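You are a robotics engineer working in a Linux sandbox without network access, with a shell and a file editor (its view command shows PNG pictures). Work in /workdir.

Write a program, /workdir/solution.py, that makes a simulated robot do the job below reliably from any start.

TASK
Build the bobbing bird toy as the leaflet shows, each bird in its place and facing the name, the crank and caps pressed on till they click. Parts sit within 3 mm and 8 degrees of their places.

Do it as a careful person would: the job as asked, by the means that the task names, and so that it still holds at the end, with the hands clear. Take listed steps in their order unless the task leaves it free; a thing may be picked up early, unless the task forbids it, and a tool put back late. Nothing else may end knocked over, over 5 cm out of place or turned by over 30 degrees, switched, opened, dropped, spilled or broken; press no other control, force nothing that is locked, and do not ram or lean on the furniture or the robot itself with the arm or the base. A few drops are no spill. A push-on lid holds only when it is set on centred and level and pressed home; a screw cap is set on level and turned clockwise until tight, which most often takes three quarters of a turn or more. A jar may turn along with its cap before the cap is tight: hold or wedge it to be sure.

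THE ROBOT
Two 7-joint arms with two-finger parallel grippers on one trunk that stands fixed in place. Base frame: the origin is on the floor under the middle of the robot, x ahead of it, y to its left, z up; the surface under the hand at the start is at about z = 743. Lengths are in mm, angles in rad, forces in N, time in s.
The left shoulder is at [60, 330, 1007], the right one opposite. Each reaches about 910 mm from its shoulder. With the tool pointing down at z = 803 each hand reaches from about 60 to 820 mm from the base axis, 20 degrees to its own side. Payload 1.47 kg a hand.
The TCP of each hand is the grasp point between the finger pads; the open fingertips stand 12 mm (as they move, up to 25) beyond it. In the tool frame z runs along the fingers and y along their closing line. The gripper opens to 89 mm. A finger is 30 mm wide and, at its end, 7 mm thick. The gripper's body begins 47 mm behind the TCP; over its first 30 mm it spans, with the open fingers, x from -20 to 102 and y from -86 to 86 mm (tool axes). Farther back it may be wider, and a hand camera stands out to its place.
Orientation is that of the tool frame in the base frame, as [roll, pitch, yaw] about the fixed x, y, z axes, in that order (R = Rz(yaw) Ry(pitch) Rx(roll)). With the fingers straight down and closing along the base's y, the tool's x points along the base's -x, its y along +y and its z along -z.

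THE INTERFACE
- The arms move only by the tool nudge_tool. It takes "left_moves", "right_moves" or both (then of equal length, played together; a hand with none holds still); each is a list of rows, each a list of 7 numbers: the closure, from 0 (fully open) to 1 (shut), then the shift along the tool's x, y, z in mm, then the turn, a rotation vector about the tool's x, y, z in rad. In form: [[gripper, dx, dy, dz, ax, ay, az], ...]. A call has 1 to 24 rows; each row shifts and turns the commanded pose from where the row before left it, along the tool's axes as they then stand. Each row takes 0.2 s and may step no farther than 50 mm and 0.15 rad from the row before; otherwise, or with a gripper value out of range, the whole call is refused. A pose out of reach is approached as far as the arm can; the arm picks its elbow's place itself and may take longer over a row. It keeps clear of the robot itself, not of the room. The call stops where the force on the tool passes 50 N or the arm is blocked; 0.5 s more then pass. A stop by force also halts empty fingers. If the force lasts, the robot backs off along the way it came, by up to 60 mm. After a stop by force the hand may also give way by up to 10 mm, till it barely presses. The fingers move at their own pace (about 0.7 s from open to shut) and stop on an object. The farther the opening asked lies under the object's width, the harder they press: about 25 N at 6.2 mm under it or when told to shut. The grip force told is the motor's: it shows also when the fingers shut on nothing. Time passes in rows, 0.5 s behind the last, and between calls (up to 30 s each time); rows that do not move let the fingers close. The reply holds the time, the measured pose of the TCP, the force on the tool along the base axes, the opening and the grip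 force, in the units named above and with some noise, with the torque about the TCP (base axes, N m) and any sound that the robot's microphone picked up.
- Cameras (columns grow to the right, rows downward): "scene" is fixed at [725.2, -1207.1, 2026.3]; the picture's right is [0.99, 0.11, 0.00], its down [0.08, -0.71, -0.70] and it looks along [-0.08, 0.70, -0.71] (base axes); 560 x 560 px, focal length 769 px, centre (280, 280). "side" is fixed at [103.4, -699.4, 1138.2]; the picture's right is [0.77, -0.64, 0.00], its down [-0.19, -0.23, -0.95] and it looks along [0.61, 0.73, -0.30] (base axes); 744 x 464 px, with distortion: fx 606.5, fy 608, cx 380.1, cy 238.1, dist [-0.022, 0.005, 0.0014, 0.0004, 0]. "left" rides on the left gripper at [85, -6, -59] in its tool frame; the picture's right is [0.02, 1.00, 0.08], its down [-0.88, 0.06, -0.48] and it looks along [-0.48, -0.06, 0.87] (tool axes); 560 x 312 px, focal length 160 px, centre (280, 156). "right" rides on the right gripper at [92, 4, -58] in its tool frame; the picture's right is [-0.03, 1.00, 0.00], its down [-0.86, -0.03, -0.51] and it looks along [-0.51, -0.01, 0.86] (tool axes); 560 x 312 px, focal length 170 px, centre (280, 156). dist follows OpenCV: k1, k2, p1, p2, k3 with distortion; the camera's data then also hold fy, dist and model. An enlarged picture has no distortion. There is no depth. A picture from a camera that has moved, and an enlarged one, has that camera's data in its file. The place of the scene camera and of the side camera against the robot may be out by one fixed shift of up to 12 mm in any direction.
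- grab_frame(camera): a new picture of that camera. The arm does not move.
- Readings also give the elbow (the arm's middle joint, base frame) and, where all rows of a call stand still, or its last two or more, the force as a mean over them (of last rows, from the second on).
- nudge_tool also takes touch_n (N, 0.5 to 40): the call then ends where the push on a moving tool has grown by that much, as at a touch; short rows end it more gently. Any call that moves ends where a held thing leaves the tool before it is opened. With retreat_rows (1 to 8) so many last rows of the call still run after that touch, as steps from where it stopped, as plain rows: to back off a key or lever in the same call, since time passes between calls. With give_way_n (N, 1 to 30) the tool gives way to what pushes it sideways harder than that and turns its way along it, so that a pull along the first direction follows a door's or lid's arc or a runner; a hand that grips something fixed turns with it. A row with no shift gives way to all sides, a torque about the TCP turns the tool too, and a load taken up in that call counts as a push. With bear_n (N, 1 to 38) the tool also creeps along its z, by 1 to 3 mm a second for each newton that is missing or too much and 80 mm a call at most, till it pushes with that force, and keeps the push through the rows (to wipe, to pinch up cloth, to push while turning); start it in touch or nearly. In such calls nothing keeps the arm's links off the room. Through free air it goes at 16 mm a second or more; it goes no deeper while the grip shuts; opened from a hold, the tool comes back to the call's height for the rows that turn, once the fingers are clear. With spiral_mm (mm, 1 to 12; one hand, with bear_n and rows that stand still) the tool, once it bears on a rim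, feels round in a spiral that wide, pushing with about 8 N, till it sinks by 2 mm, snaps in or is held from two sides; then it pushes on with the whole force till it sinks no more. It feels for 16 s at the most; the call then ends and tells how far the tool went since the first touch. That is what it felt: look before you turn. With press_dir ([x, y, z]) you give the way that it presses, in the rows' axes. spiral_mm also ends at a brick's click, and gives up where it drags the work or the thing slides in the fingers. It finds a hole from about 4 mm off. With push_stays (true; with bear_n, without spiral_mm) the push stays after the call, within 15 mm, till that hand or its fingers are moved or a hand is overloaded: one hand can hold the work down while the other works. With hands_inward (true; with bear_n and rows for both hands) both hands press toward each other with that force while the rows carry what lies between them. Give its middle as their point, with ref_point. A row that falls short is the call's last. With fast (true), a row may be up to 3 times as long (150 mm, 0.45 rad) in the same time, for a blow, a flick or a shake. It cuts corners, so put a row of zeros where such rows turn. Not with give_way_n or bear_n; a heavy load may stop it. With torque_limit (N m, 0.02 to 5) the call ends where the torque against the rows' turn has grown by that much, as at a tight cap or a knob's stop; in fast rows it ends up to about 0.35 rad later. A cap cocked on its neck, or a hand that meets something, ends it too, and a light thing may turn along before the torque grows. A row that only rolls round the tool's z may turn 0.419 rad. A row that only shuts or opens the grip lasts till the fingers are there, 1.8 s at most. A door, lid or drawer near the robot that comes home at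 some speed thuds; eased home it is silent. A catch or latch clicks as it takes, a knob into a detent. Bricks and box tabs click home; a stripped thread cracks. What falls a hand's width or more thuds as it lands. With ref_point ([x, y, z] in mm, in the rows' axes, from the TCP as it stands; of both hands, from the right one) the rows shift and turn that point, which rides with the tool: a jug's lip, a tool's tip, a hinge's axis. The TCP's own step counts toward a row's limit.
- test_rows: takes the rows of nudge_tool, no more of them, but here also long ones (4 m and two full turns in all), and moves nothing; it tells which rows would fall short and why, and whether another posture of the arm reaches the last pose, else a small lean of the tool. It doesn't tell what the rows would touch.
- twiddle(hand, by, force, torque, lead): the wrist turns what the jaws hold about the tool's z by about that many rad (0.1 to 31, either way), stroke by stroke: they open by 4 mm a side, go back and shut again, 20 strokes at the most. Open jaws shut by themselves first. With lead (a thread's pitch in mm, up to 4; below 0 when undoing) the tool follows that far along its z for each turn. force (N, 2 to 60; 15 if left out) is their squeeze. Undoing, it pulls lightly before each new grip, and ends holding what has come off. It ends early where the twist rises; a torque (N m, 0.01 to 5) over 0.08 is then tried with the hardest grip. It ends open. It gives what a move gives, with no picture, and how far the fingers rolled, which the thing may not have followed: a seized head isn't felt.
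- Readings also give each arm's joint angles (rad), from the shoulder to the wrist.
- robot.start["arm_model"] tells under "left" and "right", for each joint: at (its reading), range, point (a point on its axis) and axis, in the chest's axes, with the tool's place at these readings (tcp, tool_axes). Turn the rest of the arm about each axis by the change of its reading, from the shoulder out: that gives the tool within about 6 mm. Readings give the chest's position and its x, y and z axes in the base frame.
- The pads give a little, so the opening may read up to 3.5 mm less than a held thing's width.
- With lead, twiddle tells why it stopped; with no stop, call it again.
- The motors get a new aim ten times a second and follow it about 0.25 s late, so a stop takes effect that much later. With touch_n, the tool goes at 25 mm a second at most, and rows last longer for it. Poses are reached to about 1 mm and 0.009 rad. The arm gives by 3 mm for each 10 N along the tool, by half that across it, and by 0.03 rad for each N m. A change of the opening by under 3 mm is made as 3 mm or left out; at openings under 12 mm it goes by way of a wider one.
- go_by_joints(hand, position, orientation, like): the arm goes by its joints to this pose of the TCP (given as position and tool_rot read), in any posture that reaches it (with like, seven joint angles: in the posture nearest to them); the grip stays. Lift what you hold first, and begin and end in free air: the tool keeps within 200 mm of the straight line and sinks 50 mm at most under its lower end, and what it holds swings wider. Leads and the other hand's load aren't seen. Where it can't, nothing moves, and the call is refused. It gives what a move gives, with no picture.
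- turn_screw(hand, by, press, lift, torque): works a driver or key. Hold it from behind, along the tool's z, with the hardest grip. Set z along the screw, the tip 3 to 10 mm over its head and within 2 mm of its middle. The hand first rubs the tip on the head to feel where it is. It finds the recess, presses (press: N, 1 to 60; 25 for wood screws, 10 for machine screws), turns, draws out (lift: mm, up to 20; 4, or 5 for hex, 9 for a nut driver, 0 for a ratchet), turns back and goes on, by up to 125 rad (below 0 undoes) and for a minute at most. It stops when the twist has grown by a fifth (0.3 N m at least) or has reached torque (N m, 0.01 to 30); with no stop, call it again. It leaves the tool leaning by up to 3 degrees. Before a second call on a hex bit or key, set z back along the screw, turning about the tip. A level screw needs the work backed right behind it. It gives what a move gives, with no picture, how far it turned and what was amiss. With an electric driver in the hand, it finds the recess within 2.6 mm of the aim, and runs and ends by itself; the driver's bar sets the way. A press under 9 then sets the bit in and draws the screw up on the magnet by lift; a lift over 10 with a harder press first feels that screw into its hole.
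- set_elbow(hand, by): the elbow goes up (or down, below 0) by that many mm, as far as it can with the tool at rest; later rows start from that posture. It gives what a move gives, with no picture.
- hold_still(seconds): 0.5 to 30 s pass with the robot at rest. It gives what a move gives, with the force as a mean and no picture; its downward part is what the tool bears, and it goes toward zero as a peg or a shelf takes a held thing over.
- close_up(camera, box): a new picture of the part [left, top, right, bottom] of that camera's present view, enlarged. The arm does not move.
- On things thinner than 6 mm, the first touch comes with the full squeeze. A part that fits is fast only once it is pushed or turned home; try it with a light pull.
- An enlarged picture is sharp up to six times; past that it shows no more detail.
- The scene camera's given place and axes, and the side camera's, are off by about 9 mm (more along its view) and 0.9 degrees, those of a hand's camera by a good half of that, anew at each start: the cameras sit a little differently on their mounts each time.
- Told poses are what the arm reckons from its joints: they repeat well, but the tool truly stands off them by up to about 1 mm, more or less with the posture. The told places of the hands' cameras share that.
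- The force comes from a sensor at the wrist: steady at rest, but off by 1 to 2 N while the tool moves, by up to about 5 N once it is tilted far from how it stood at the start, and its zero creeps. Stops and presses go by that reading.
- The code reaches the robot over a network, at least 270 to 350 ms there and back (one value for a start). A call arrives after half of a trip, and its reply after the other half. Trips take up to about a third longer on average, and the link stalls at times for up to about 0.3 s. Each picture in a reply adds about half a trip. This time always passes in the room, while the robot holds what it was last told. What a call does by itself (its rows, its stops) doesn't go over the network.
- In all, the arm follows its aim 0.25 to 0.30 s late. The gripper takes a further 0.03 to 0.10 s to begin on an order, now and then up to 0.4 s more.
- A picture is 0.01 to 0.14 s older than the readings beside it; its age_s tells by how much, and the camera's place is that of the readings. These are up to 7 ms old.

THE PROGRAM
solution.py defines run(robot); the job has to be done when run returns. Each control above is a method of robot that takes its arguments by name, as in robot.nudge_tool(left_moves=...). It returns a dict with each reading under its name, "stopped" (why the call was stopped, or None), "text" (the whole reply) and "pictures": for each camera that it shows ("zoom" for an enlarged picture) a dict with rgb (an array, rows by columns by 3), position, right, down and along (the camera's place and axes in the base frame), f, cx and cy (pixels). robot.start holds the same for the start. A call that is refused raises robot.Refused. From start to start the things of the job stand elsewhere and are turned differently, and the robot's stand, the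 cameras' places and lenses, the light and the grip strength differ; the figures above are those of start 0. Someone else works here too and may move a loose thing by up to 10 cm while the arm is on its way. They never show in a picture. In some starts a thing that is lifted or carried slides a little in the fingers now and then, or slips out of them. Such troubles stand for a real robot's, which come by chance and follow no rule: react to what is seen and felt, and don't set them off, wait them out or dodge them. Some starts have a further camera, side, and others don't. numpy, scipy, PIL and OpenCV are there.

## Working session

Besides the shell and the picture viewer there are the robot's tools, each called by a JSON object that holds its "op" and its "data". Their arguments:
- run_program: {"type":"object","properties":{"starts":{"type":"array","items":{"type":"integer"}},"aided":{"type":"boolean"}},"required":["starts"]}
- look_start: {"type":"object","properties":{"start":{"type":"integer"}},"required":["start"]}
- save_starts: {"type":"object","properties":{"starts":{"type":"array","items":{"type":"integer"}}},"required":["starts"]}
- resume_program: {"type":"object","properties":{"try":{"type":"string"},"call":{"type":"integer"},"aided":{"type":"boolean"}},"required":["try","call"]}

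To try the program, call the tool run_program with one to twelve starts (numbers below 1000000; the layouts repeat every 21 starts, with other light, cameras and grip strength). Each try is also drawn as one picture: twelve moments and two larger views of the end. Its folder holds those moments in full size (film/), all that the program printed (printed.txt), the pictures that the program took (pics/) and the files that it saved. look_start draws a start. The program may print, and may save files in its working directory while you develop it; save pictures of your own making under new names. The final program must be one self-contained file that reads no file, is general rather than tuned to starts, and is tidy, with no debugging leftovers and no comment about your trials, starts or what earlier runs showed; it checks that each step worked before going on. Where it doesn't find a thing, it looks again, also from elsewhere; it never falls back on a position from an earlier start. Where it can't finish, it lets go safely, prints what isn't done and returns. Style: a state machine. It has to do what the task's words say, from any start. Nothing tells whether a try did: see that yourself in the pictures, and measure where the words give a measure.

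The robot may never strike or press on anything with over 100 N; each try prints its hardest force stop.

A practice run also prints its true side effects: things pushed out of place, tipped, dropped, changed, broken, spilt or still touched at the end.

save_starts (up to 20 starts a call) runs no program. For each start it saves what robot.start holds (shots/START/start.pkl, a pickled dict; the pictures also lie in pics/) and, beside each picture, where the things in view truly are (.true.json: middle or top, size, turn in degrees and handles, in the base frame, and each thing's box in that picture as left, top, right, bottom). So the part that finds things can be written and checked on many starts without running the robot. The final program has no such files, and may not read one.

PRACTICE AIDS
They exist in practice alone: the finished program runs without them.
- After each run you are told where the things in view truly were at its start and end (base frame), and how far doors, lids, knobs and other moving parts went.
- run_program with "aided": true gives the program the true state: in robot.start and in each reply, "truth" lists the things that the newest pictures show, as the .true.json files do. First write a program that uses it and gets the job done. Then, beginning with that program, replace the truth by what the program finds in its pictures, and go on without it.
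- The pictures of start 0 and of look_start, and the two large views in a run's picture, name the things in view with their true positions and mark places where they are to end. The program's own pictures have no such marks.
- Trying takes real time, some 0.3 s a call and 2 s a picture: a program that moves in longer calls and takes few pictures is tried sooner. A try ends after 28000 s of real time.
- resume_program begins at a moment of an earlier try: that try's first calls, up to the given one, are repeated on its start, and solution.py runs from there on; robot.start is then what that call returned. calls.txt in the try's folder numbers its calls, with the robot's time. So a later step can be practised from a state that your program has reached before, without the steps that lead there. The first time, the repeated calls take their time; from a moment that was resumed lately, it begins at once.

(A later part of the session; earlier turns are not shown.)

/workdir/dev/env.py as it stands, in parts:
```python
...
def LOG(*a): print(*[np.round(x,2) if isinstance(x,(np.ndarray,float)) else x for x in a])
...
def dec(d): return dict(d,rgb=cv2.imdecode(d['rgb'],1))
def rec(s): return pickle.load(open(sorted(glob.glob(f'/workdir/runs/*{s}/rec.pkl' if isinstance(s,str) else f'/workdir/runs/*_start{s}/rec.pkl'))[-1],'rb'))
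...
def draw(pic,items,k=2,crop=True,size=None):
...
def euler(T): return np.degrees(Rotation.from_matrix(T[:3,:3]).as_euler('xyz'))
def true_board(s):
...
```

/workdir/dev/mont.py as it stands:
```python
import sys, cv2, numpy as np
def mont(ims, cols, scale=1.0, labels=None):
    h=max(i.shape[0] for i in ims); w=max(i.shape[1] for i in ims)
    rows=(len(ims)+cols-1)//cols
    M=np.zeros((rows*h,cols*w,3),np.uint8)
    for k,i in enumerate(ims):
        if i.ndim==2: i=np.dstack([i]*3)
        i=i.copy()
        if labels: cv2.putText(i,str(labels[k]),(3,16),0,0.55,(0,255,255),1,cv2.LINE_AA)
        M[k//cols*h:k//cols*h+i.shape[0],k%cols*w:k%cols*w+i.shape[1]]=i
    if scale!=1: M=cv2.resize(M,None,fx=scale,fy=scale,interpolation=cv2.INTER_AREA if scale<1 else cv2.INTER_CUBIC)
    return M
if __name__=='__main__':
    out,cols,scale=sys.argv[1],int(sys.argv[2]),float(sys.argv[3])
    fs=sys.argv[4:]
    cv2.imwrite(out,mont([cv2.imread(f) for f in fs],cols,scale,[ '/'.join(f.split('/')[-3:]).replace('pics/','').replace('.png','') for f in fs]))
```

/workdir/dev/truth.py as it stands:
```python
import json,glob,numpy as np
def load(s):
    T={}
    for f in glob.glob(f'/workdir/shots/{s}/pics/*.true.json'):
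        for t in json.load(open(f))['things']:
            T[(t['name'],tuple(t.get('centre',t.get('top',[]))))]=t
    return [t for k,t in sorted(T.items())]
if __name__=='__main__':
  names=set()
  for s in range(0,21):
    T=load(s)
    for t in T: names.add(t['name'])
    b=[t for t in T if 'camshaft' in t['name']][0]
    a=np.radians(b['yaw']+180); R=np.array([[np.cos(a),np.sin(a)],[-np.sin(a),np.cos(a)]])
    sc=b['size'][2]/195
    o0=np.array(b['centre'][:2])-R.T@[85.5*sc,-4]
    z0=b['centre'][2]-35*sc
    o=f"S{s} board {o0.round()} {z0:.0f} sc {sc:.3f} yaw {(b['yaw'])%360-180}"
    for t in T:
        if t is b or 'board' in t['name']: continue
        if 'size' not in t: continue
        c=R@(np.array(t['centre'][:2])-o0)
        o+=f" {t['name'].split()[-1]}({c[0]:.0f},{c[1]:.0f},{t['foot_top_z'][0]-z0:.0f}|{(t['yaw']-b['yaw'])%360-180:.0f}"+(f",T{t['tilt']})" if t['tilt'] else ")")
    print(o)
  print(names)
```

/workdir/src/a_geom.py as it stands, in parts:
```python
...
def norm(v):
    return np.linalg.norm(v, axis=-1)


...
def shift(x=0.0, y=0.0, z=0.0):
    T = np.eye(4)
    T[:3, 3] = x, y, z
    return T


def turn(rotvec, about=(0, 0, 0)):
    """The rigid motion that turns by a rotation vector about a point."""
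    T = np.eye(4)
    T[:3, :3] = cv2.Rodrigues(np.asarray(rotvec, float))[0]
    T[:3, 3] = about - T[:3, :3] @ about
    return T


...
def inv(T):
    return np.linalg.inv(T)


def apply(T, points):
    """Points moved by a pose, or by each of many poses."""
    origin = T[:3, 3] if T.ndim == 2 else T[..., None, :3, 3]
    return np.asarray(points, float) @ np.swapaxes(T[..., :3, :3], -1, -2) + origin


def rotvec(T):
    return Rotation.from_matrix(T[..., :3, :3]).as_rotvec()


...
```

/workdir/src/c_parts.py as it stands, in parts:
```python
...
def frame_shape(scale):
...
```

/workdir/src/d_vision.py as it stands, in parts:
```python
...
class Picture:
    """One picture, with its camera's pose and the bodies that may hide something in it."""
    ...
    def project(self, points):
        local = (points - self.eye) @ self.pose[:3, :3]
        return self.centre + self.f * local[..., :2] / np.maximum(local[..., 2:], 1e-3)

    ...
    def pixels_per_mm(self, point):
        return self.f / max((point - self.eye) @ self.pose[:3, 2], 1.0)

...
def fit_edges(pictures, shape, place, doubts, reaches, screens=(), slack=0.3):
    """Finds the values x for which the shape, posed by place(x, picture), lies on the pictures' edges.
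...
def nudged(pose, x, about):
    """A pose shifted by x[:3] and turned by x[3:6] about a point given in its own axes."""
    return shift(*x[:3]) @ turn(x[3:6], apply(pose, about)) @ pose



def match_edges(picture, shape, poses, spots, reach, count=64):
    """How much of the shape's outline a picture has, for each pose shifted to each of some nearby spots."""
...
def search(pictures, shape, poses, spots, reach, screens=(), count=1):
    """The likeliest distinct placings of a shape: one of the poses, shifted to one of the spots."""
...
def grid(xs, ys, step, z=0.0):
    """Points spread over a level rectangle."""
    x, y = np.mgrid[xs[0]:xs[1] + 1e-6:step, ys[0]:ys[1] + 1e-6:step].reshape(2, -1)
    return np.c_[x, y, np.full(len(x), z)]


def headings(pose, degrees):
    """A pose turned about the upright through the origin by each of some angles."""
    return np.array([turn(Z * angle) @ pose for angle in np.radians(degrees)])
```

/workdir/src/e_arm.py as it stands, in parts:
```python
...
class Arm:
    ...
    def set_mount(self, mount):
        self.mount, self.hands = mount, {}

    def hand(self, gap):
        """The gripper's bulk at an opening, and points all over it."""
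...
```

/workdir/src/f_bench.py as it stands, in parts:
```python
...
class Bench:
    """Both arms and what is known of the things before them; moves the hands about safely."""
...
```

{"op": "run_program", "data": {"starts": [42,43,45,48,49,52,53,54,56,60,62]}}

```text
start 42: the program ran to its end; ended at 103 s after 65 calls; force stops 0; side effects: none; picture: runs/008_start42/film.png
truly, at the start (base frame, mm): toy frame middle [616.0, -107.0, 803.0], turned 90.0 degrees; camshaft middle [755.0, -81.0, 778.0], turned 176.0 degrees; guide deck middle [535.0, 124.0, 763.0], turned -136.0 degrees; push rod middle [762.0, 205.0, 783.0], turned 79.0 degrees; whittled bird middle [608.0, -396.0, 778.0], turned 91.0 degrees; push rod middle [734.0, 162.0, 783.0], turned 8.0 degrees; whittled bird middle [730.0, -225.0, 778.0], turned -49.0 degrees; push rod middle [731.0, 120.0, 783.0], turned -117.0 degrees; whittled bird middle [741.0, -288.0, 778.0], turned 88.0 degrees; acorn cap middle [764.0, 287.0, 751.0], turned -1.0 degrees; acorn cap middle [637.0, 88.0, 764.0], turned 161.0 degrees; crank disc middle [586.0, -270.0, 773.0], turned -4.0 degrees
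truly, at the end (base frame, mm): toy frame middle [616.0, -107.0, 803.0], turned 90.0 degrees; camshaft middle [755.0, -81.0, 778.0], turned 176.0 degrees; guide deck middle [535.0, 124.0, 763.0], turned -136.0 degrees; push rod middle [762.0, 205.0, 783.0], turned 79.0 degrees; whittled bird middle [608.0, -396.0, 778.0], turned 91.0 degrees; push rod middle [734.0, 162.0, 783.0], turned 8.0 degrees; whittled bird middle [730.0, -225.0, 778.0], turned -49.0 degrees; push rod middle [731.0, 120.0, 783.0], turned -117.0 degrees; whittled bird middle [741.0, -288.0, 778.0], turned 88.0 degrees; acorn cap middle [764.0, 287.0, 751.0], turned -1.0 degrees; acorn cap middle [637.0, 88.0, 764.0], turned 161.0 degrees; crank disc middle [586.0, -270.0, 773.0], turned -4.0 degrees; duster middle [553.0, -506.0, 762.0], its own corners [[639.0, -515.0, 743.0], [522.0, -568.0, 743.0], [558.0, -458.0, 743.0], [617.0, -497.0, 781.0]], 18% lying open
[669. -69. 750.] 0.9827395602196486 0.9144212473855389 [np.float64(0.7219202898550725), np.float64(0.5349264705882354)] [ 621. -106.  750.]
sim 103 s, real 88 s, cpu 5 s, calls 65

start 43: the program ran to its end; ended at 96 s after 60 calls; force stops 0; side effects: none; picture: runs/008_start43/film.png
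truly, at the start (base frame, mm): toy frame middle [652.0, 106.0, 789.0], turned -52.0 degrees; camshaft middle [752.0, 155.0, 765.0], turned -170.0 degrees; guide deck middle [450.0, 310.0, 748.0], turned -142.0 degrees; push rod middle [691.0, 425.0, 770.0], turned 100.0 degrees; whittled bird middle [810.0, 94.0, 766.0], turned 178.0 degrees; push rod middle [678.0, 362.0, 770.0], turned -74.0 degrees; whittled bird middle [828.0, -201.0, 755.0], turned -25.0 degrees; push rod middle [707.0, 305.0, 770.0], turned 8.0 degrees; whittled bird middle [723.0, -173.0, 766.0], turned 137.0 degrees; acorn cap middle [611.0, 499.0, 741.0], turned 136.0 degrees; acorn cap middle [630.0, 254.0, 752.0], turned 149.0 degrees; crank disc middle [638.0, -63.0, 761.0], turned 10.0 degrees; bobbing bird toy project board middle [669.0, 144.0, 749.0], turned -80.0 degrees; duster middle [670.0, -305.0, 751.0], its own corners [[756.0, -293.0, 732.0], [655.0, -372.0, 732.0], [663.0, -257.0, 732.0], [730.0, -281.0, 769.0]], 18% lying open
truly, at the end (base frame, mm): toy frame middle [652.0, 106.0, 789.0], turned -52.0 degrees; camshaft middle [752.0, 155.0, 765.0], turned -170.0 degrees; guide deck middle [450.0, 310.0, 748.0], turned -142.0 degrees; push rod middle [691.0, 425.0, 770.0], turned 100.0 degrees; whittled bird middle [810.0, 94.0, 766.0], turned 178.0 degrees; push rod middle [678.0, 362.0, 770.0], turned -74.0 degrees; whittled bird middle [828.0, -201.0, 755.0], turned -25.0 degrees; push rod middle [707.0, 305.0, 770.0], turned 8.0 degrees; whittled bird middle [723.0, -173.0, 766.0], turned 137.0 degrees; acorn cap middle [611.0, 499.0, 741.0], turned 136.0 degrees; acorn cap middle [630.0, 254.0, 752.0], turned 149.0 degrees; crank disc middle [638.0, -63.0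, 761.0], turned 10.0 degrees; duster middle [670.0, -305.0, 751.0], its own corners [[756.0, -293.0, 732.0], [655.0, -372.0, 732.0], [663.0, -257.0, 732.0], [730.0, -281.0, 769.0]], 18% lying open
[663. 143. 748.] 0.956558852821559 0.8731606193994361 [np.float64(0.6194852941176471), np.float64(0.5166773231031544)] [652. 113. 748.]
sim 96 s, real 86 s, cpu 5 s, calls 60

start 45: the program ran to its end; ended at 103 s after 65 calls; force stops 0; side effects: none; picture: runs/008_start45/film.png
truly, at the start (base frame, mm): toy frame middle [630.0, -22.0, 796.0], turned -86.0 degrees; camshaft middle [750.0, -65.0, 771.0], turned 174.0 degrees; guide deck middle [508.0, 144.0, 754.0], turned 163.0 degrees; push rod middle [764.0, 229.0, 776.0], turned 84.0 degrees; whittled bird middle [743.0, -407.0, 771.0], turned 33.0 degrees; push rod middle [738.0, 182.0, 776.0], turned -97.0 degrees; whittled bird middle [756.0, -208.0, 771.0], turned -46.0 degrees; push rod middle [755.0, 132.0, 776.0], turned -90.0 degrees; whittled bird middle [702.0, -313.0, 771.0], turned -105.0 degrees; acorn cap middle [699.0, 182.0, 756.0], turned -130.0 degrees; acorn cap middle [720.0, 127.0, 756.0], turned 128.0 degrees; crank disc middle [572.0, -255.0, 766.0], turned -6.0 degrees; bobbing bird toy project board middle [663.0, -52.0, 753.0], turned -96.0 degrees; duster middle [543.0, -485.0, 754.0], its own corners [[629.0, -496.0, 735.0], [511.0, -546.0, 735.0], [549.0, -437.0, 735.0], [607.0, -478.0, 772.0]], 18% lying open
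truly, at the end (base frame, mm): toy frame middle [630.0, -22.0, 796.0], turned -86.0 degrees; camshaft middle [750.0, -65.0, 771.0], turned 174.0 degrees; guide deck middle [508.0, 144.0, 754.0], turned 163.0 degrees; push rod middle [764.0, 229.0, 776.0], turned 84.0 degrees; whittled bird middle [743.0, -407.0, 771.0], turned 33.0 degrees; push rod middle [738.0, 182.0, 776.0], turned -97.0 degrees; whittled bird middle [756.0, -208.0, 771.0], turned -46.0 degrees; push rod middle [755.0, 132.0, 776.0], turned -90.0 degrees; whittled bird middle [702.0, -313.0, 771.0], turned -105.0 degrees; acorn cap middle [699.0, 182.0, 756.0], turned -130.0 degrees; acorn cap middle [720.0, 127.0, 756.0], turned 128.0 degrees; crank disc middle [572.0, -255.0, 766.0], turned -6.0 degrees; duster middle [543.0, -485.0, 754.0], its own corners [[629.0, -496.0, 735.0], [511.0, -546.0, 735.0], [549.0, -437.0, 735.0], [607.0, -478.0, 772.0]], 18% lying open
[660. -56. 750.] 0.9901081444588689 0.907651505545446 [np.float64(0.6393329070758739), np.float64(0.5266943734015346)] [629. -27. 750.]
sim 103 s, real 87 s, cpu 5 s, calls 65

start 48: the program ran to its end; ended at 96 s after 61 calls; force stops 0; side effects: none; picture: runs/008_start48/film.png
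truly, at the start (base frame, mm): toy frame middle [666.0, 79.0, 804.0], turned -78.0 degrees; camshaft middle [784.0, 111.0, 779.0], turned -169.0 degrees; guide deck middle [488.0, 245.0, 762.0], turned -166.0 degrees; push rod middle [694.0, 374.0, 785.0], turned -70.0 degrees; whittled bird middle [846.0, -100.0, 780.0], turned 96.0 degrees; push rod middle [722.0, 339.0, 785.0], turned -166.0 degrees; whittled bird middle [706.0, -181.0, 780.0], turned -173.0 degrees; push rod middle [732.0, 293.0, 785.0], turned 102.0 degrees; whittled bird middle [793.0, -59.0, 780.0], turned -78.0 degrees; acorn cap middle [694.0, 465.0, 754.0], turned 73.0 degrees; acorn cap middle [747.0, 226.0, 765.0], turned 27.0 degrees; crank disc middle [675.0, -117.0, 775.0], turned 12.0 degrees; bobbing bird toy project board middle [700.0, 97.0, 763.0], turned -78.0 degrees
truly, at the end (base frame, mm): toy frame middle [666.0, 79.0, 804.0], turned -78.0 degrees; camshaft middle [784.0, 111.0, 779.0], turned -169.0 degrees; guide deck middle [488.0, 245.0, 762.0], turned -166.0 degrees; push rod middle [694.0, 374.0, 785.0], turned -70.0 degrees; whittled bird middle [846.0, -100.0, 780.0], turned 96.0 degrees; push rod middle [722.0, 339.0, 785.0], turned -166.0 degrees; whittled bird middle [706.0, -181.0, 780.0], turned -173.0 degrees; push rod middle [732.0, 293.0, 785.0], turned 102.0 degrees; whittled bird middle [793.0, -59.0, 780.0], turned -78.0 degrees; acorn cap middle [694.0, 465.0, 754.0], turned 73.0 degrees; acorn cap middle [747.0, 226.0, 765.0], turned 27.0 degrees; crank disc middle [675.0, -117.0, 775.0], turned 12.0 degrees; duster middle [715.0, -352.0, 764.0], its own corners [[801.0, -337.0, 745.0], [703.0, -420.0, 745.0], [707.0, -304.0, 745.0], [774.0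, -326.0, 782.0]], 18% lying open; yellow plug middle [545.0, -567.0, 752.0], turned -83.0 degrees
[698. 101. 751.] 0.9795973329899852 0.9442870716228989 [np.float64(0.5890611679454392), np.float64(0.5140132139812447)] [675.  74. 751.]
sim 95 s, real 84 s, cpu 5 s, calls 61

start 49: the program ran to its end; ended at 86 s after 59 calls; force stops 0; side effects: none; picture: runs/008_start49/film.png
truly, at the start (base frame, mm): toy frame middle [646.0, 24.0, 805.0], turned -91.0 degrees; camshaft middle [788.0, 65.0, 776.0], turned 39.0 degrees; guide deck middle [545.0, 260.0, 765.0], turned -95.0 degrees; push rod middle [727.0, 324.0, 785.0], turned 166.0 degrees; whittled bird middle [814.0, -171.0, 780.0], turned -108.0 degrees; push rod middle [752.0, 285.0, 785.0], turned 95.0 degrees; whittled bird middle [718.0, -112.0, 780.0], turned 24.0 degrees; push rod middle [756.0, 235.0, 785.0], turned 95.0 degrees; whittled bird middle [699.0, -245.0, 780.0], turned 162.0 degrees; acorn cap middle [717.0, 413.0, 753.0], turned 179.0 degrees; acorn cap middle [811.0, 263.0, 765.0], turned 143.0 degrees; crank disc middle [647.0, -179.0, 775.0], turned 5.0 degrees; bobbing bird toy project board middle [699.0, 38.0, 763.0], turned -85.0 degrees
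truly, at the end (base frame, mm): toy frame middle [646.0, 24.0, 805.0], turned -91.0 degrees; camshaft middle [788.0, 65.0, 776.0], turned 39.0 degrees; guide deck middle [545.0, 260.0, 765.0], turned -95.0 degrees; push rod middle [727.0, 324.0, 785.0], turned 166.0 degrees; whittled bird middle [814.0, -171.0, 780.0], turned -108.0 degrees; push rod middle [752.0, 285.0, 785.0], turned 95.0 degrees; whittled bird middle [718.0, -112.0, 780.0], turned 24.0 degrees; push rod middle [756.0, 235.0, 785.0], turned 95.0 degrees; whittled bird middle [699.0, -245.0, 780.0], turned 162.0 degrees; acorn cap middle [717.0, 413.0, 753.0], turned 179.0 degrees; acorn cap middle [811.0, 263.0, 765.0], turned 143.0 degrees; crank disc middle [647.0, -179.0, 775.0], turned 5.0 degrees; duster middle [660.0, -409.0, 763.0], its own corners [[747.0, -405.0, 744.0], [639.0, -475.0, 744.0], [657.0, -361.0, 744.0], [722.0, -390.0, 782.0]], 17% lying open
[695.  36. 754.] 0.9988682497190527 0.8735293749209837 [np.float64(0.5984921142369992), np.float64(0.4936061381074169)] [644.  22. 754.]
sim 86 s, real 77 s, cpu 5 s, calls 59

start 52: the program ran to its end; ended at 94 s after 60 calls; force stops 0; side effects: none; picture: runs/008_start52/film.png
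truly, at the start (base frame, mm): toy frame middle [638.0, 150.0, 797.0], turned -67.0 degrees; camshaft middle [755.0, 175.0, 772.0], turned -170.0 degrees; guide deck middle [517.0, 218.0, 757.0], turned 82.0 degrees; push rod middle [689.0, 461.0, 777.0], turned -167.0 degrees; whittled bird middle [776.0, -160.0, 772.0], turned 9.0 degrees; push rod middle [676.0, 409.0, 777.0], turned -91.0 degrees; whittled bird middle [731.0, -100.0, 772.0], turned 143.0 degrees; push rod middle [706.0, 365.0, 777.0], turned -168.0 degrees; whittled bird middle [818.0, 10.0, 772.0], turned 55.0 degrees; acorn cap middle [702.0, 518.0, 757.0], turned 6.0 degrees; acorn cap middle [752.0, 365.0, 757.0], turned -53.0 degrees; crank disc middle [634.0, -56.0, 767.0], turned 10.0 degrees; yellow lead middle [452.0, -565.0, 739.0]; yellow plug middle [538.0, -522.0, 743.0], turned -80.0 degrees; yellow plug middle [547.0, -576.0, 743.0], turned -80.0 degrees
truly, at the end (base frame, mm): toy frame middle [638.0, 150.0, 797.0], turned -67.0 degrees; camshaft middle [755.0, 175.0, 772.0], turned -170.0 degrees; guide deck middle [517.0, 218.0, 757.0], turned 82.0 degrees; push rod middle [689.0, 461.0, 777.0], turned -167.0 degrees; whittled bird middle [776.0, -160.0, 772.0], turned 9.0 degrees; push rod middle [676.0, 409.0, 777.0], turned -91.0 degrees; whittled bird middle [731.0, -100.0, 772.0], turned 143.0 degrees; push rod middle [706.0, 365.0, 777.0], turned -168.0 degrees; whittled bird middle [818.0, 10.0, 772.0], turned 55.0 degrees; acorn cap middle [702.0, 518.0, 757.0], turned 6.0 degrees; acorn cap middle [752.0, 365.0, 757.0], turned -53.0 degrees; crank disc middle [634.0, -56.0, 767.0], turned 10.0 degrees; duster middle [668.0, -286.0, 755.0], its own corners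 [[754.0, -273.0, 736.0], [654.0, -353.0, 736.0], [661.0, -238.0, 736.0], [728.0, -261.0, 774.0]], 18% lying open
[663. 161. 749.] 0.9877256462452484 0.8918982870268879 [np.float64(0.6962382779198636), np.float64(0.5518702046035806)] [630. 151. 749.]
sim 94 s, real 82 s, cpu 5 s, calls 60

start 53: the program ran to its end; ended at 27 s after 14 calls; force stops 0; side effects: none; picture: runs/008_start53/film.png
truly, at the start (base frame, mm): toy frame middle [610.0, -123.0, 803.0], turned 74.0 degrees; camshaft middle [733.0, -48.0, 777.0], turned 3.0 degrees; guide deck middle [509.0, 143.0, 762.0], turned 40.0 degrees; push rod middle [701.0, 243.0, 783.0], turned -173.0 degrees; whittled bird middle [772.0, -348.0, 778.0], turned 151.0 degrees; push rod middle [704.0, 194.0, 783.0], turned 7.0 degrees; whittled bird middle [778.0, -284.0, 778.0], turned -85.0 degrees; push rod middle [707.0, 145.0, 783.0], turned -173.0 degrees; whittled bird middle [735.0, -209.0, 778.0], turned -121.0 degrees; acorn cap middle [700.0, 328.0, 750.0], turned -141.0 degrees; acorn cap middle [658.0, 90.0, 763.0], turned 175.0 degrees; crank disc middle [588.0, -263.0, 773.0], turned 3.0 degrees
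truly, at the end (base frame, mm): toy frame middle [610.0, -123.0, 803.0], turned 74.0 degrees; camshaft middle [733.0, -48.0, 777.0], turned 3.0 degrees; guide deck middle [509.0, 143.0, 762.0], turned 40.0 degrees; push rod middle [701.0, 243.0, 783.0], turned -173.0 degrees; whittled bird middle [772.0, -348.0, 778.0], turned 151.0 degrees; push rod middle [704.0, 194.0, 783.0], turned 7.0 degrees; whittled bird middle [778.0, -284.0, 778.0], turned -85.0 degrees; push rod middle [707.0, 145.0, 783.0], turned -173.0 degrees; whittled bird middle [735.0, -209.0, 778.0], turned -121.0 degrees; acorn cap middle [700.0, 328.0, 750.0], turned -141.0 degrees; acorn cap middle [658.0, 90.0, 763.0], turned 175.0 degrees; crank disc middle [588.0, -263.0, 773.0], turned 3.0 degrees; bobbing bird toy project board middle [645.0, -50.0, 760.0], turned -87.0 degrees; duster middle [594.0, -496.0, 761.0], its own corners [[681.0, -493.0, 742.0], [572.0, -561.0, 742.0], [593.0, -447.0, 742.0], [657.0, -478.0, 779.0]], 18% lying open; leaflet middle [917.0, -33.0, 874.0], turned -87.0 degrees
[641. -42. 752.] 0.9909313489243126 0.837533876542264 [np.float64(0.6867007672634271), np.float64(0.5471547314578005)] [ 612. -120.  752.]
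e 900, in run
    bench.travel(arm, T)
    ~~~~~~~~~~~~^^^^^^^^
  File "solution.py", line 808, in travel
    arm.swing_to(end)
    ~~~~~~~~~~~~^^^^^
  File "solution.py", line 686, in swing_to
    self.note(self.robot.go_by_joints(hand=self.side, position=goal[:3, 3].tolist(),
              ~~~~~~~~~~~~~~~~~~~~~~~^^^^^^^^^^^^^^^^^^^^^^^^^^^^^^^^^^^^^^^^^^^^^^^
                                      orientation=angles.tolist(), like=joints.tolist()))
                                      ^^^^^^^^^^^^^^^^^^^^^^^^^^^^^^^^^^^^^^^^^^^^^^^^^^
  File "solution.py", line 930, in call
    try: r = getattr(s._r, name)(**kw)
             ~~~~~~~~~~~~~~~~~~~^^^^^^
           ~~~~~~~~~~~~^^
Refused: it found no way there; nothing moved

sim 27 s, real 24 s, cpu 3 s, calls 14

start 54: the program ran to its end; ended at 94 s after 58 calls; force stops 0; side effects: none; picture: runs/008_start54/film.png
truly, at the start (base frame, mm): toy frame middle [653.0, 11.0, 811.0], turned 91.0 degrees; camshaft middle [761.0, -79.0, 786.0], turned -178.0 degrees; guide deck middle [528.0, 97.0, 770.0], turned 71.0 degrees; push rod middle [735.0, 211.0, 791.0], turned 6.0 degrees; whittled bird middle [634.0, -395.0, 786.0], turned -56.0 degrees; push rod middle [737.0, 163.0, 791.0], turned 6.0 degrees; whittled bird middle [770.0, -374.0, 786.0], turned 126.0 degrees; push rod middle [739.0, 114.0, 791.0], turned 97.0 degrees; whittled bird middle [682.0, -318.0, 786.0], turned 44.0 degrees; acorn cap middle [688.0, 203.0, 771.0], turned -170.0 degrees; acorn cap middle [820.0, 7.0, 771.0], turned 59.0 degrees; crank disc middle [611.0, -291.0, 781.0], turned 2.0 degrees; bobbing bird toy project board middle [673.0, -79.0, 768.0], turned -88.0 degrees
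truly, at the end (base frame, mm): toy frame middle [653.0, 11.0, 811.0], turned 91.0 degrees; camshaft middle [761.0, -79.0, 786.0], turned -178.0 degrees; guide deck middle [528.0, 97.0, 770.0], turned 71.0 degrees; push rod middle [735.0, 211.0, 791.0], turned 6.0 degrees; whittled bird middle [634.0, -395.0, 786.0], turned -56.0 degrees; push rod middle [737.0, 163.0, 791.0], turned 6.0 degrees; whittled bird middle [770.0, -374.0, 786.0], turned 126.0 degrees; push rod middle [739.0, 114.0, 791.0], turned 97.0 degrees; whittled bird middle [682.0, -318.0, 786.0], turned 44.0 degrees; acorn cap middle [688.0, 203.0, 771.0], turned -170.0 degrees; acorn cap middle [820.0, 7.0, 771.0], turned 59.0 degrees; crank disc middle [611.0, -291.0, 781.0], turned 2.0 degrees; duster middle [619.0, -535.0, 769.0], its own corners [[707.0, -536.0, 750.0], [595.0, -599.0, 750.0], [621.0, -486.0, 750.0], [683.0, -520.0, 788.0]], 18% lying open
[668. -86. 754.] 0.982403139139081 0.8576957503934776 [np.float64(0.6153559249786873), np.float64(0.5720907928388748)] [649.  -1. 754.]
sim 94 s, real 83 s, cpu 5 s, calls 58

start 56: the program ran to its end; ended at 101 s after 64 calls; force stops 0; side effects: none; picture: runs/008_start56/film.png
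truly, at the start (base frame, mm): toy frame middle [574.0, -25.0, 789.0], turned -102.0 degrees; camshaft middle [710.0, -39.0, 765.0], turned -178.0 degrees; guide deck middle [452.0, 27.0, 746.0], turned -87.0 degrees; push rod middle [667.0, 228.0, 770.0], turned -4.0 degrees; whittled bird middle [665.0, -330.0, 765.0], turned -14.0 degrees; push rod middle [689.0, 196.0, 770.0], turned -180.0 degrees; whittled bird middle [734.0, -335.0, 765.0], turned 146.0 degrees; push rod middle [690.0, 149.0, 770.0], turned 94.0 degrees; whittled bird middle [615.0, -212.0, 765.0], turned -161.0 degrees; acorn cap middle [752.0, 203.0, 751.0], turned -9.0 degrees; acorn cap middle [659.0, -44.0, 751.0], turned 155.0 degrees; crank disc middle [563.0, -243.0, 761.0], turned 2.0 degrees; bobbing bird toy project board middle [625.0, -38.0, 748.0], turned -88.0 degrees; duster middle [549.0, -487.0, 750.0], its own corners [[636.0, -489.0, 731.0], [524.0, -551.0, 731.0], [550.0, -438.0, 731.0], [612.0, -472.0, 768.0]], 18% lying open
truly, at the end (base frame, mm): toy frame middle [574.0, -25.0, 789.0], turned -102.0 degrees; camshaft middle [710.0, -39.0, 765.0], turned -178.0 degrees; guide deck middle [452.0, 27.0, 746.0], turned -87.0 degrees; push rod middle [667.0, 228.0, 770.0], turned -4.0 degrees; whittled bird middle [665.0, -330.0, 765.0], turned -14.0 degrees; push rod middle [689.0, 196.0, 770.0], turned -180.0 degrees; whittled bird middle [734.0, -335.0, 765.0], turned 146.0 degrees; push rod middle [690.0, 149.0, 770.0], turned 94.0 degrees; whittled bird middle [615.0, -212.0, 765.0], turned -161.0 degrees; acorn cap middle [752.0, 203.0, 751.0], turned -9.0 degrees; acorn cap middle [659.0, -44.0, 751.0], turned 155.0 degrees; crank disc middle [563.0, -243.0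, 761.0], turned 2.0 degrees; duster middle [549.0, -487.0, 750.0], its own corners [[636.0, -489.0, 731.0], [524.0, -551.0, 731.0], [550.0, -438.0, 731.0], [612.0, -472.0, 768.0]], 18% lying open
[614. -37. 749.] 0.9645652424486113 0.845443812765851 [np.float64(0.6599797527706736), np.float64(0.48857097186700765)] [567. -25. 749.]
sim 101 s, real 88 s, cpu 5 s, calls 64

start 60: the program ran to its end; ended at 102 s after 68 calls; force stops 0; side effects: none; picture: runs/008_start60/film.png
truly, at the start (base frame, mm): toy frame middle [586.0, -23.0, 803.0], turned -90.0 degrees; camshaft middle [729.0, -29.0, 779.0], turned -176.0 degrees; guide deck middle [430.0, 162.0, 760.0], turned -149.0 degrees; push rod middle [674.0, 253.0, 784.0], turned -179.0 degrees; whittled bird middle [684.0, -269.0, 779.0], turned 93.0 degrees; push rod middle [699.0, 206.0, 784.0], turned 99.0 degrees; whittled bird middle [772.0, -231.0, 779.0], turned -3.0 degrees; push rod middle [702.0, 159.0, 784.0], turned 6.0 degrees; whittled bird middle [780.0, -335.0, 779.0], turned 89.0 degrees; acorn cap middle [716.0, 301.0, 765.0], turned 151.0 degrees; acorn cap middle [607.0, -158.0, 765.0], turned -133.0 degrees; crank disc middle [593.0, -256.0, 774.0], turned -7.0 degrees; yellow plug middle [443.0, -699.0, 751.0], turned -86.0 degrees; yellow lead middle [354.0, -732.0, 747.0]; yellow plug middle [447.0, -753.0, 751.0], turned -86.0 degrees; duster middle [597.0, -477.0, 763.0], its own corners [[684.0, -474.0, 745.0], [576.0, -543.0, 745.0], [596.0, -429.0, 745.0], [660.0, -459.0, 782.0]], 18% lying open
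truly, at the end (base frame, mm): toy frame middle [586.0, -23.0, 803.0], turned -90.0 degrees; camshaft middle [729.0, -29.0, 779.0], turned -176.0 degrees; guide deck middle [430.0, 162.0, 760.0], turned -149.0 degrees; push rod middle [674.0, 253.0, 784.0], turned -179.0 degrees; whittled bird middle [684.0, -269.0, 779.0], turned 93.0 degrees; push rod middle [699.0, 206.0, 784.0], turned 99.0 degrees; whittled bird middle [772.0, -231.0, 779.0], turned -3.0 degrees; push rod middle [702.0, 159.0, 784.0], turned 6.0 degrees; whittled bird middle [780.0, -335.0, 779.0], turned 89.0 degrees; acorn cap middle [716.0, 301.0, 765.0], turned 151.0 degrees; acorn cap middle [607.0, -158.0, 765.0], turned -133.0 degrees; crank disc middle [593.0, -256.0, 774.0], turned -7.0 degrees; duster middle [597.0, -477.0, 763.0], its own corners [[684.0, -474.0, 745.0], [576.0, -543.0, 745.0], [596.0, -429.0, 745.0], [660.0, -459.0, 782.0]], 18% lying open
[641. -26. 752.] 0.9646273959747054 0.8373906390925258 [np.float64(0.6376545183290708), np.float64(0.49557757885763)] [583. -28. 752.]
sim 102 s, real 92 s, cpu 6 s, calls 68

start 62: the program ran to its end; ended at 96 s after 63 calls; force stops 0; side effects: none; picture: runs/008_start62/film.png
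truly, at the start (base frame, mm): toy frame middle [554.0, 150.0, 800.0], turned 108.0 degrees; camshaft middle [691.0, 37.0, 777.0], turned -180.0 degrees; guide deck middle [428.0, 64.0, 758.0], turned -106.0 degrees; push rod middle [675.0, 314.0, 781.0], turned 178.0 degrees; whittled bird middle [579.0, -246.0, 777.0], turned 139.0 degrees; push rod middle [675.0, 268.0, 781.0], turned 174.0 degrees; whittled bird middle [590.0, -114.0, 777.0], turned -4.0 degrees; push rod middle [648.0, 229.0, 781.0], turned -176.0 degrees; whittled bird middle [751.0, -244.0, 777.0], turned -40.0 degrees; acorn cap middle [704.0, 362.0, 763.0], turned -114.0 degrees; acorn cap middle [713.0, 143.0, 763.0], turned 19.0 degrees; crank disc middle [542.0, -159.0, 772.0], turned 1.0 degrees; bobbing bird toy project board middle [607.0, 40.0, 760.0], turned -90.0 degrees; duster middle [544.0, -405.0, 762.0], its own corners [[631.0, -406.0, 743.0], [520.0, -470.0, 743.0], [545.0, -357.0, 743.0], [607.0, -390.0, 780.0]], 18% lying open
truly, at the end (base frame, mm): toy frame middle [554.0, 150.0, 800.0], turned 108.0 degrees; camshaft middle [691.0, 37.0, 777.0], turned -180.0 degrees; guide deck middle [428.0, 64.0, 758.0], turned -106.0 degrees; push rod middle [675.0, 314.0, 781.0], turned 178.0 degrees; whittled bird middle [579.0, -246.0, 777.0], turned 139.0 degrees; push rod middle [675.0, 268.0, 781.0], turned 174.0 degrees; whittled bird middle [590.0, -114.0, 777.0], turned -4.0 degrees; push rod middle [648.0, 229.0, 781.0], turned -176.0 degrees; whittled bird middle [751.0, -244.0, 777.0], turned -40.0 degrees; acorn cap middle [704.0, 362.0, 763.0], turned -114.0 degrees; acorn cap middle [713.0, 143.0, 763.0], turned 19.0 degrees; crank disc middle [542.0, -159.0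, 772.0], turned 1.0 degrees; duster middle [544.0, -405.0, 762.0], its own corners [[631.0, -406.0, 743.0], [520.0, -470.0, 743.0], [545.0, -357.0, 743.0], [607.0, -390.0, 780.0]], 18% lying open
[615.  47. 751.] 0.9468220764202628 0.83760466113659 [np.float64(0.7231191389599319), np.float64(0.5352728047740836)] [561. 151. 751.]
sim 96 s, real 85 s, cpu 5 s, calls 63
```

```bash
cd /workdir && cat >> src/g_sight.py <<'E'


def fit_freely(pictures, shape, pose, reaches, screens=(), doubt=10.0, slack=0.3):
    """The pose near a given one, in all six freedoms, that lies on the pictures' edges."""
    x, found = fit_edges(pictures, shape, lambda x, _: nudged(pose, x, shape.centre),
                         [doubt] * 3 + [doubt / shape.radius] * 3, reaches, screens, slack)
    return nudged(pose, x, shape.centre), found


def calibrate(sightings, frame, scale):
    """Finds how the cameras truly sit on the hands, from pictures of the frame taken from many sides.

    sightings holds a list of pictures for each hand. Returns a correction of each camera's pose,
    the frame's pose, the kit's scale, and how far (mm) the pictures still disagree.
    """
    pictures = sum(sightings, [])
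    hands = np.repeat(range(len(sightings)), [len(group) for group in sightings])
    x = np.r_[np.zeros(4), scale, np.zeros(6 * len(sightings))]

    def unpack(values):
        fixes = np.array([shift(*fix[:3]) @ turn(fix[3:] / 1000) for fix in values[5:].reshape(-1, 6)])
        return fixes, frame @ shift(*values[:3]) @ turn(Z * values[3] / 100), values[4]

    def expected(values):
        fixes, pose, _ = unpack(values)
        return [picture.pose @ inv(picture.pose @ fixes[hand]) @ pose for picture, hand in zip(pictures, hands)]

    def misses(values):
        return np.array([(picture.project(apply(pose, shape.corners * values[4] / scale)) - pixels)
                         / picture.pixels_per_mm(pose[:3, 3])
                         for picture, pose, pixels in zip(pictures, expected(values), seen)])

    def costs(values, spread):
        errors = misses(values)
        trust = 1 / np.hypot(spread, errors.std(axis=(1, 2), keepdims=True, mean=0))
        return np.r_[(errors * trust).ravel() / len(shape.corners) ** 0.5, values[5:] / 12]

    for span, reaches in ((24, (4, 2, 1)), (0, (3, 1.5, 0.8)), (0, (1, 0.6))):
        scale = x[4]
        shape, seen, evidence = frame_shape(scale), [], 0
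        for picture, pose in zip(pictures, expected(x)):
            if span:
                level = shift(*-pose[:3, 3]) @ pose
                pose = search([picture], shape, headings(level, np.add.outer((0, 180), range(-8, 9, 2)).ravel()),
                              pose[:3, 3] + grid((-span, span), (-span, span), 2), 3)[0][1]
            pose = fit_freely([picture], shape, pose, reaches)[0]
            if pose[:3, 0] @ frame[:3, 0] < 0:
                pose = pose @ turn(Z * np.pi)
            seen.append(picture.project(apply(pose, shape.corners)))
            evidence += match_edges(picture, shape, headings(shift(*-pose[:3, 3]) @ pose, (0, 180)),
                                    pose[None, :3, 3], 1, 400)
        for spread in (10, 2, 0.5):
            x = least_squares(costs, x, args=(spread,), x_scale="jac", max_nfev=20).x
        disagreement = norm(misses(x)).mean(1)
        LOG(disagreement, evidence.ravel())
        x[3] += 100 * np.pi * np.argmax(evidence)
        frame, x[:4] = unpack(x)[1], 0
    return *unpack(x), max(np.median(disagreement[hands == hand]) for hand in hands)
E
cat >> dev/env.py <<'E'
def load_views(s,fixes=None):
    R=rec(s); K=R['keep']
    class Rb: start=R['start']
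    bench=Bench(Rb); out=[]
    if fixes is not None:
        for a,f in zip(bench.arms,fixes): a.set_mount(a.mount@f)
    for tag,side,d in K['pics']:
        a=bench.arms[side=='right']; p=Picture(dec(d),d['tool']@a.mount,[(a.hand(88)[0],d['tool'])]); p.tag=tag; p.side=side; out.append(p)
    return bench,K,out
E
cat > /tmp/x/t2.py <<'E'
exec(open('/workdir/dev/env.py').read())
C={}
for s in map(int,sys.argv[1:]):
    B,sc,T=true_board(s); F=[t for t in T if 'frame' in t['name']][0]
    bench,K,P=load_views(s); t=time.time()
    fx,fr,k,d=calibrate([[p for p in P if p.tag=='frame' and p.side==h] for h in ('left','right')],K['frame'],.98)
    print(s,'%.1fs'%(time.time()-t),fr[:3,3]-[*F['centre'][:2],F['foot_top_z'][0]],round(euler(fr)[2]-F['yaw'],1),round(k,4),sc,round(d,2),[np.r_[f[:3,3],1000*rotvec(f)].round(1) for f in fx])
    pickle.dump((fx,fr,k),open(f'/tmp/x/cal{s}.pkl','wb'))
E
export OMP_NUM_THREADS=1; python /tmp/x/t2.py 42 43 45 48 49 > /tmp/x/o1 & python /tmp/x/t2.py 52 54 56 60 62; wait; cat /tmp/x/o1
```

```text
[ 0.25  0.39  0.13  2.65  0.16  0.33  0.16 10.26  1.67 15.96  1.72  6.32] [8.89 9.29]
[1.92 0.28 1.73 1.28 0.19 0.25 0.36 1.15 0.3  0.19 0.24 1.05] [10.67  9.47]
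[1.93 0.27 1.73 1.28 0.19 0.25 0.36 1.15 0.3  0.19 0.24 1.04] [10.68  9.47]
52 1.9s [-0.55  0.73  1.05] -0.4 0.9996 1.0 0.78 [array([-1.4,  0.2, -5. , -7. ,  3.7, -3. ]), array([-7.9,  2.2, 11.8,  0.9,  1.5, -1.2])]
[ 4.39  0.16  4.83  0.18 10.89  0.18  3.13  2.09  4.64  9.94 14.19  0.86] [8.9  7.32]
[0.12 0.42 0.15 0.18 5.17 0.17 3.81 3.92 3.73 1.9  4.08 1.99] [8.6  7.23]
[0.14 0.36 0.24 0.21 0.11 0.22 0.63 3.31 2.99 3.39 2.7  2.62] [9.13 7.87]
54 2.4s [-0.84  0.32  0.53] -0.1 0.9945 0.995 2.85 [array([ 3.2, -1.9, -2.2, -2.8, 12.8, -1. ]), array([ 2.6,  2.8, -1.6, -5.2, -2.1, -1.4])]
[1.32 1.64 2.96 4.84 4.12 0.19 0.18 0.37 0.16 0.21 0.21 0.27] [8.92 9.29]
[1.   0.73 0.7  0.22 0.24 0.14 0.12 0.47 0.2  0.17 0.24 0.26] [10.59  9.16]
[1.   0.73 0.7  0.22 0.24 0.14 0.12 0.47 0.19 0.16 0.23 0.26] [10.59  9.17]
56 1.9s [0.48 0.43 0.12] 0.1 0.9716 0.965 0.47 [array([-1. ,  0.4, -4.9, -5.6, 11.1, -2.7]), array([ 2.3,  0.6,  7.8,  0.8, -8.5,  8.1])]
[0.22 0.75 0.18 1.01 0.23 0.37 0.19 1.37 0.36 0.73 0.17 0.63] [ 9.77 10.69]
[0.2  0.7  0.18 1.04 0.25 0.29 0.19 1.42 0.31 0.87 0.2  0.48] [10.9   9.63]
[0.19 0.73 0.18 1.05 0.24 0.31 0.18 1.41 0.29 0.62 0.18 0.51] [10.91  9.64]
60 2.0s [0.49 0.44 0.95] 0.5 0.9707 0.965 0.4 [array([ 1.9,  0.4, -0.3,  1.8,  5.1, -4.4]), array([ 1.7, -2. , -7.3, -4.1, -1.4, -3.8])]
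[1.09 0.29 0.47 0.3  0.3  0.9  0.77 0.57 0.15 0.32 0.18 0.8 ] [10.68  9.16]
[1.07 0.26 0.54 0.29 0.35 0.87 0.71 0.64 0.12 0.26 0.17 0.76] [10.72  9.19]
[1.07 0.26 0.54 0.29 0.35 0.85 0.69 0.66 0.12 0.26 0.17 0.76] [10.71  9.2 ]
62 1.9s [ 0.36 -0.47  0.87] -0.5 0.9421 0.945 0.46 [array([-4.8,  2. ,  2.4, 10.9, -1.9,  6.1]), array([ 2.3, -1.3, -5. , -0.7, -1.9, -6.6])]
[0.32 0.22 0.4  0.15 0.28 0.14 0.83 0.21 0.79 0.35 0.25 0.42] [10.94  9.36]
[0.32 0.22 0.39 0.16 0.28 0.12 0.84 0.2  0.79 0.35 0.24 0.42] [10.94  9.35]
[0.31 0.21 0.38 0.15 0.28 0.12 0.84 0.19 0.8  0.34 0.2  0.41] [10.94  9.37]
42 2.6s [0.17 0.76 0.91] -0.5 0.9795 0.975 0.37 [array([-1.9,  0.7, -5.4, -5.7,  4.7,  8.8]), array([ 1.6,  1.3,  3.3, -2.5,  2.9,  3.1])]
[ 0.72  0.68  0.19  6.36  0.24  0.71  1.52 13.29  0.19  0.18  0.14  0.12] [9.4  9.66]
[0.97 0.67 0.17 0.76 0.25 0.43 1.52 0.32 0.29 0.34 0.15 0.12] [10.95  9.53]
[0.96 0.68 0.17 0.78 0.24 0.43 1.52 0.32 0.28 0.33 0.15 0.12] [10.95  9.53]
43 2.1s [-0.13 -0.37  1.22] 0.4 0.9379 0.945 0.56 [array([ -1.9,  -0.2,   2.2,  -3. , -10.2,  -5.2]), array([-2.3,  3.4,  1.9,  0.1, -1.4,  1.6])]
[0.25 0.21 0.35 0.26 0.43 0.33 0.22 0.33 0.85 0.13 0.3  0.57] [9.41 9.97]
[0.25 0.22 0.35 0.32 0.39 0.28 0.2  0.31 0.8  0.13 0.3  0.56] [10.56  9.09]
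[0.26 0.22 0.34 0.31 0.39 0.27 0.2  0.3  0.79 0.13 0.3  0.56] [10.55  9.1 ]
45 1.7s [-0.01 -0.4   0.34] -0.4 1.0103 1.005 0.3 [array([ -0.7,  -1.3,  -2.8,   1.2,   9.7, -12.7]), array([-2. , -3.4,  4.8, -5.3,  5.6,  2. ])]
[0.34 0.29 0.45 0.24 0.58 0.22 0.28 0.45 0.15 0.15 0.55 0.41] [ 9.84 10.53]
[0.34 0.27 0.55 0.17 0.81 0.26 0.24 0.36 0.17 0.11 0.52 0.34] [11.04  9.5 ]
[0.34 0.27 0.55 0.17 0.81 0.25 0.24 0.35 0.17 0.1  0.52 0.32] [11.05  9.5 ]
48 1.9s [0.31 0.78 0.62] 0.4 0.9754 0.97 0.3 [array([-9.2,  2.6, -4.6, -2.2, -1.2, -1. ]), array([ -6.6,   0.5, -10. ,   1.1,  18.8,  -5.2])]
[ 0.15  6.05  0.53  2.09 10.27  0.15  9.04  5.78  2.64  3.86 12.14  0.21] [8.23 8.12]
[0.24 0.3  0.51 0.26 0.29 0.09 3.97 3.55 1.99 3.88 2.56 0.26] [8.95 9.61]
[0.18 0.37 0.32 0.16 0.18 0.12 4.55 2.69 1.17 2.24 2.04 0.26] [9.97 8.79]
49 2.3s [0.01 0.42 0.08] -0.1 1.0078 1.005 2.14 [array([ 5.2,  2. ,  4.9,  2.2,  4.8, -5.7]), array([ 4.9, -2.5,  2.6,  0.6, -2.8,  6. ])]
```

```bash
cd /workdir && cat > /tmp/x/t3.py <<'E'
exec(open('/workdir/dev/env.py').read())
ims=[]
for s in (54,49):
    bench,K,P=load_views(s); shape=frame_shape(.98); pose=K['frame']; span=30
    for p in P:
        if p.tag=='frame' and p.side=='right':
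            level=shift(*-pose[:3, 3]) @ pose
            r=search([p], shape, headings(level, np.add.outer((0, 180), range(-8, 9, 2)).ravel()), pose[:3, 3] + grid((-span, span), (-span, span), 2), 3)[0]
            print(r[0],(r[1]-pose)[:3,3],euler(r[1])[2])
            ims.append(draw(p,[(shape,r[1])],size=(440,330)))
cv2.imwrite('v/a.png',mont(ims,4))
E
python /tmp/x/t3.py
```

```text
0.5952582956259427 [ 6. 10.  0.] 92.0
0.5504336349924586 [12. 10.  0.] 90.0
0.596012443438914 [ 6. 14.  0.] 88.0
0.5717854449472096 [12. 14.  0.] -90.0
0.5904506033182504 [ 4. 18.  0.] 90.0
0.5529317496229261 [ 0. 14.  0.] 92.0
0.6166101055806938 [ 6. -2.  0.] -90.0
0.5744249622926093 [ 8. -2.  0.] -90.0
0.5508107088989442 [2. 4. 0.] -91.99999999999997
0.5856900452488687 [ 0. 12.  0.] -90.0
0.5944570135746606 [6. 6. 0.] -90.0
0.5665064102564102 [ 0. -6.  0.] -91.99999999999997
```

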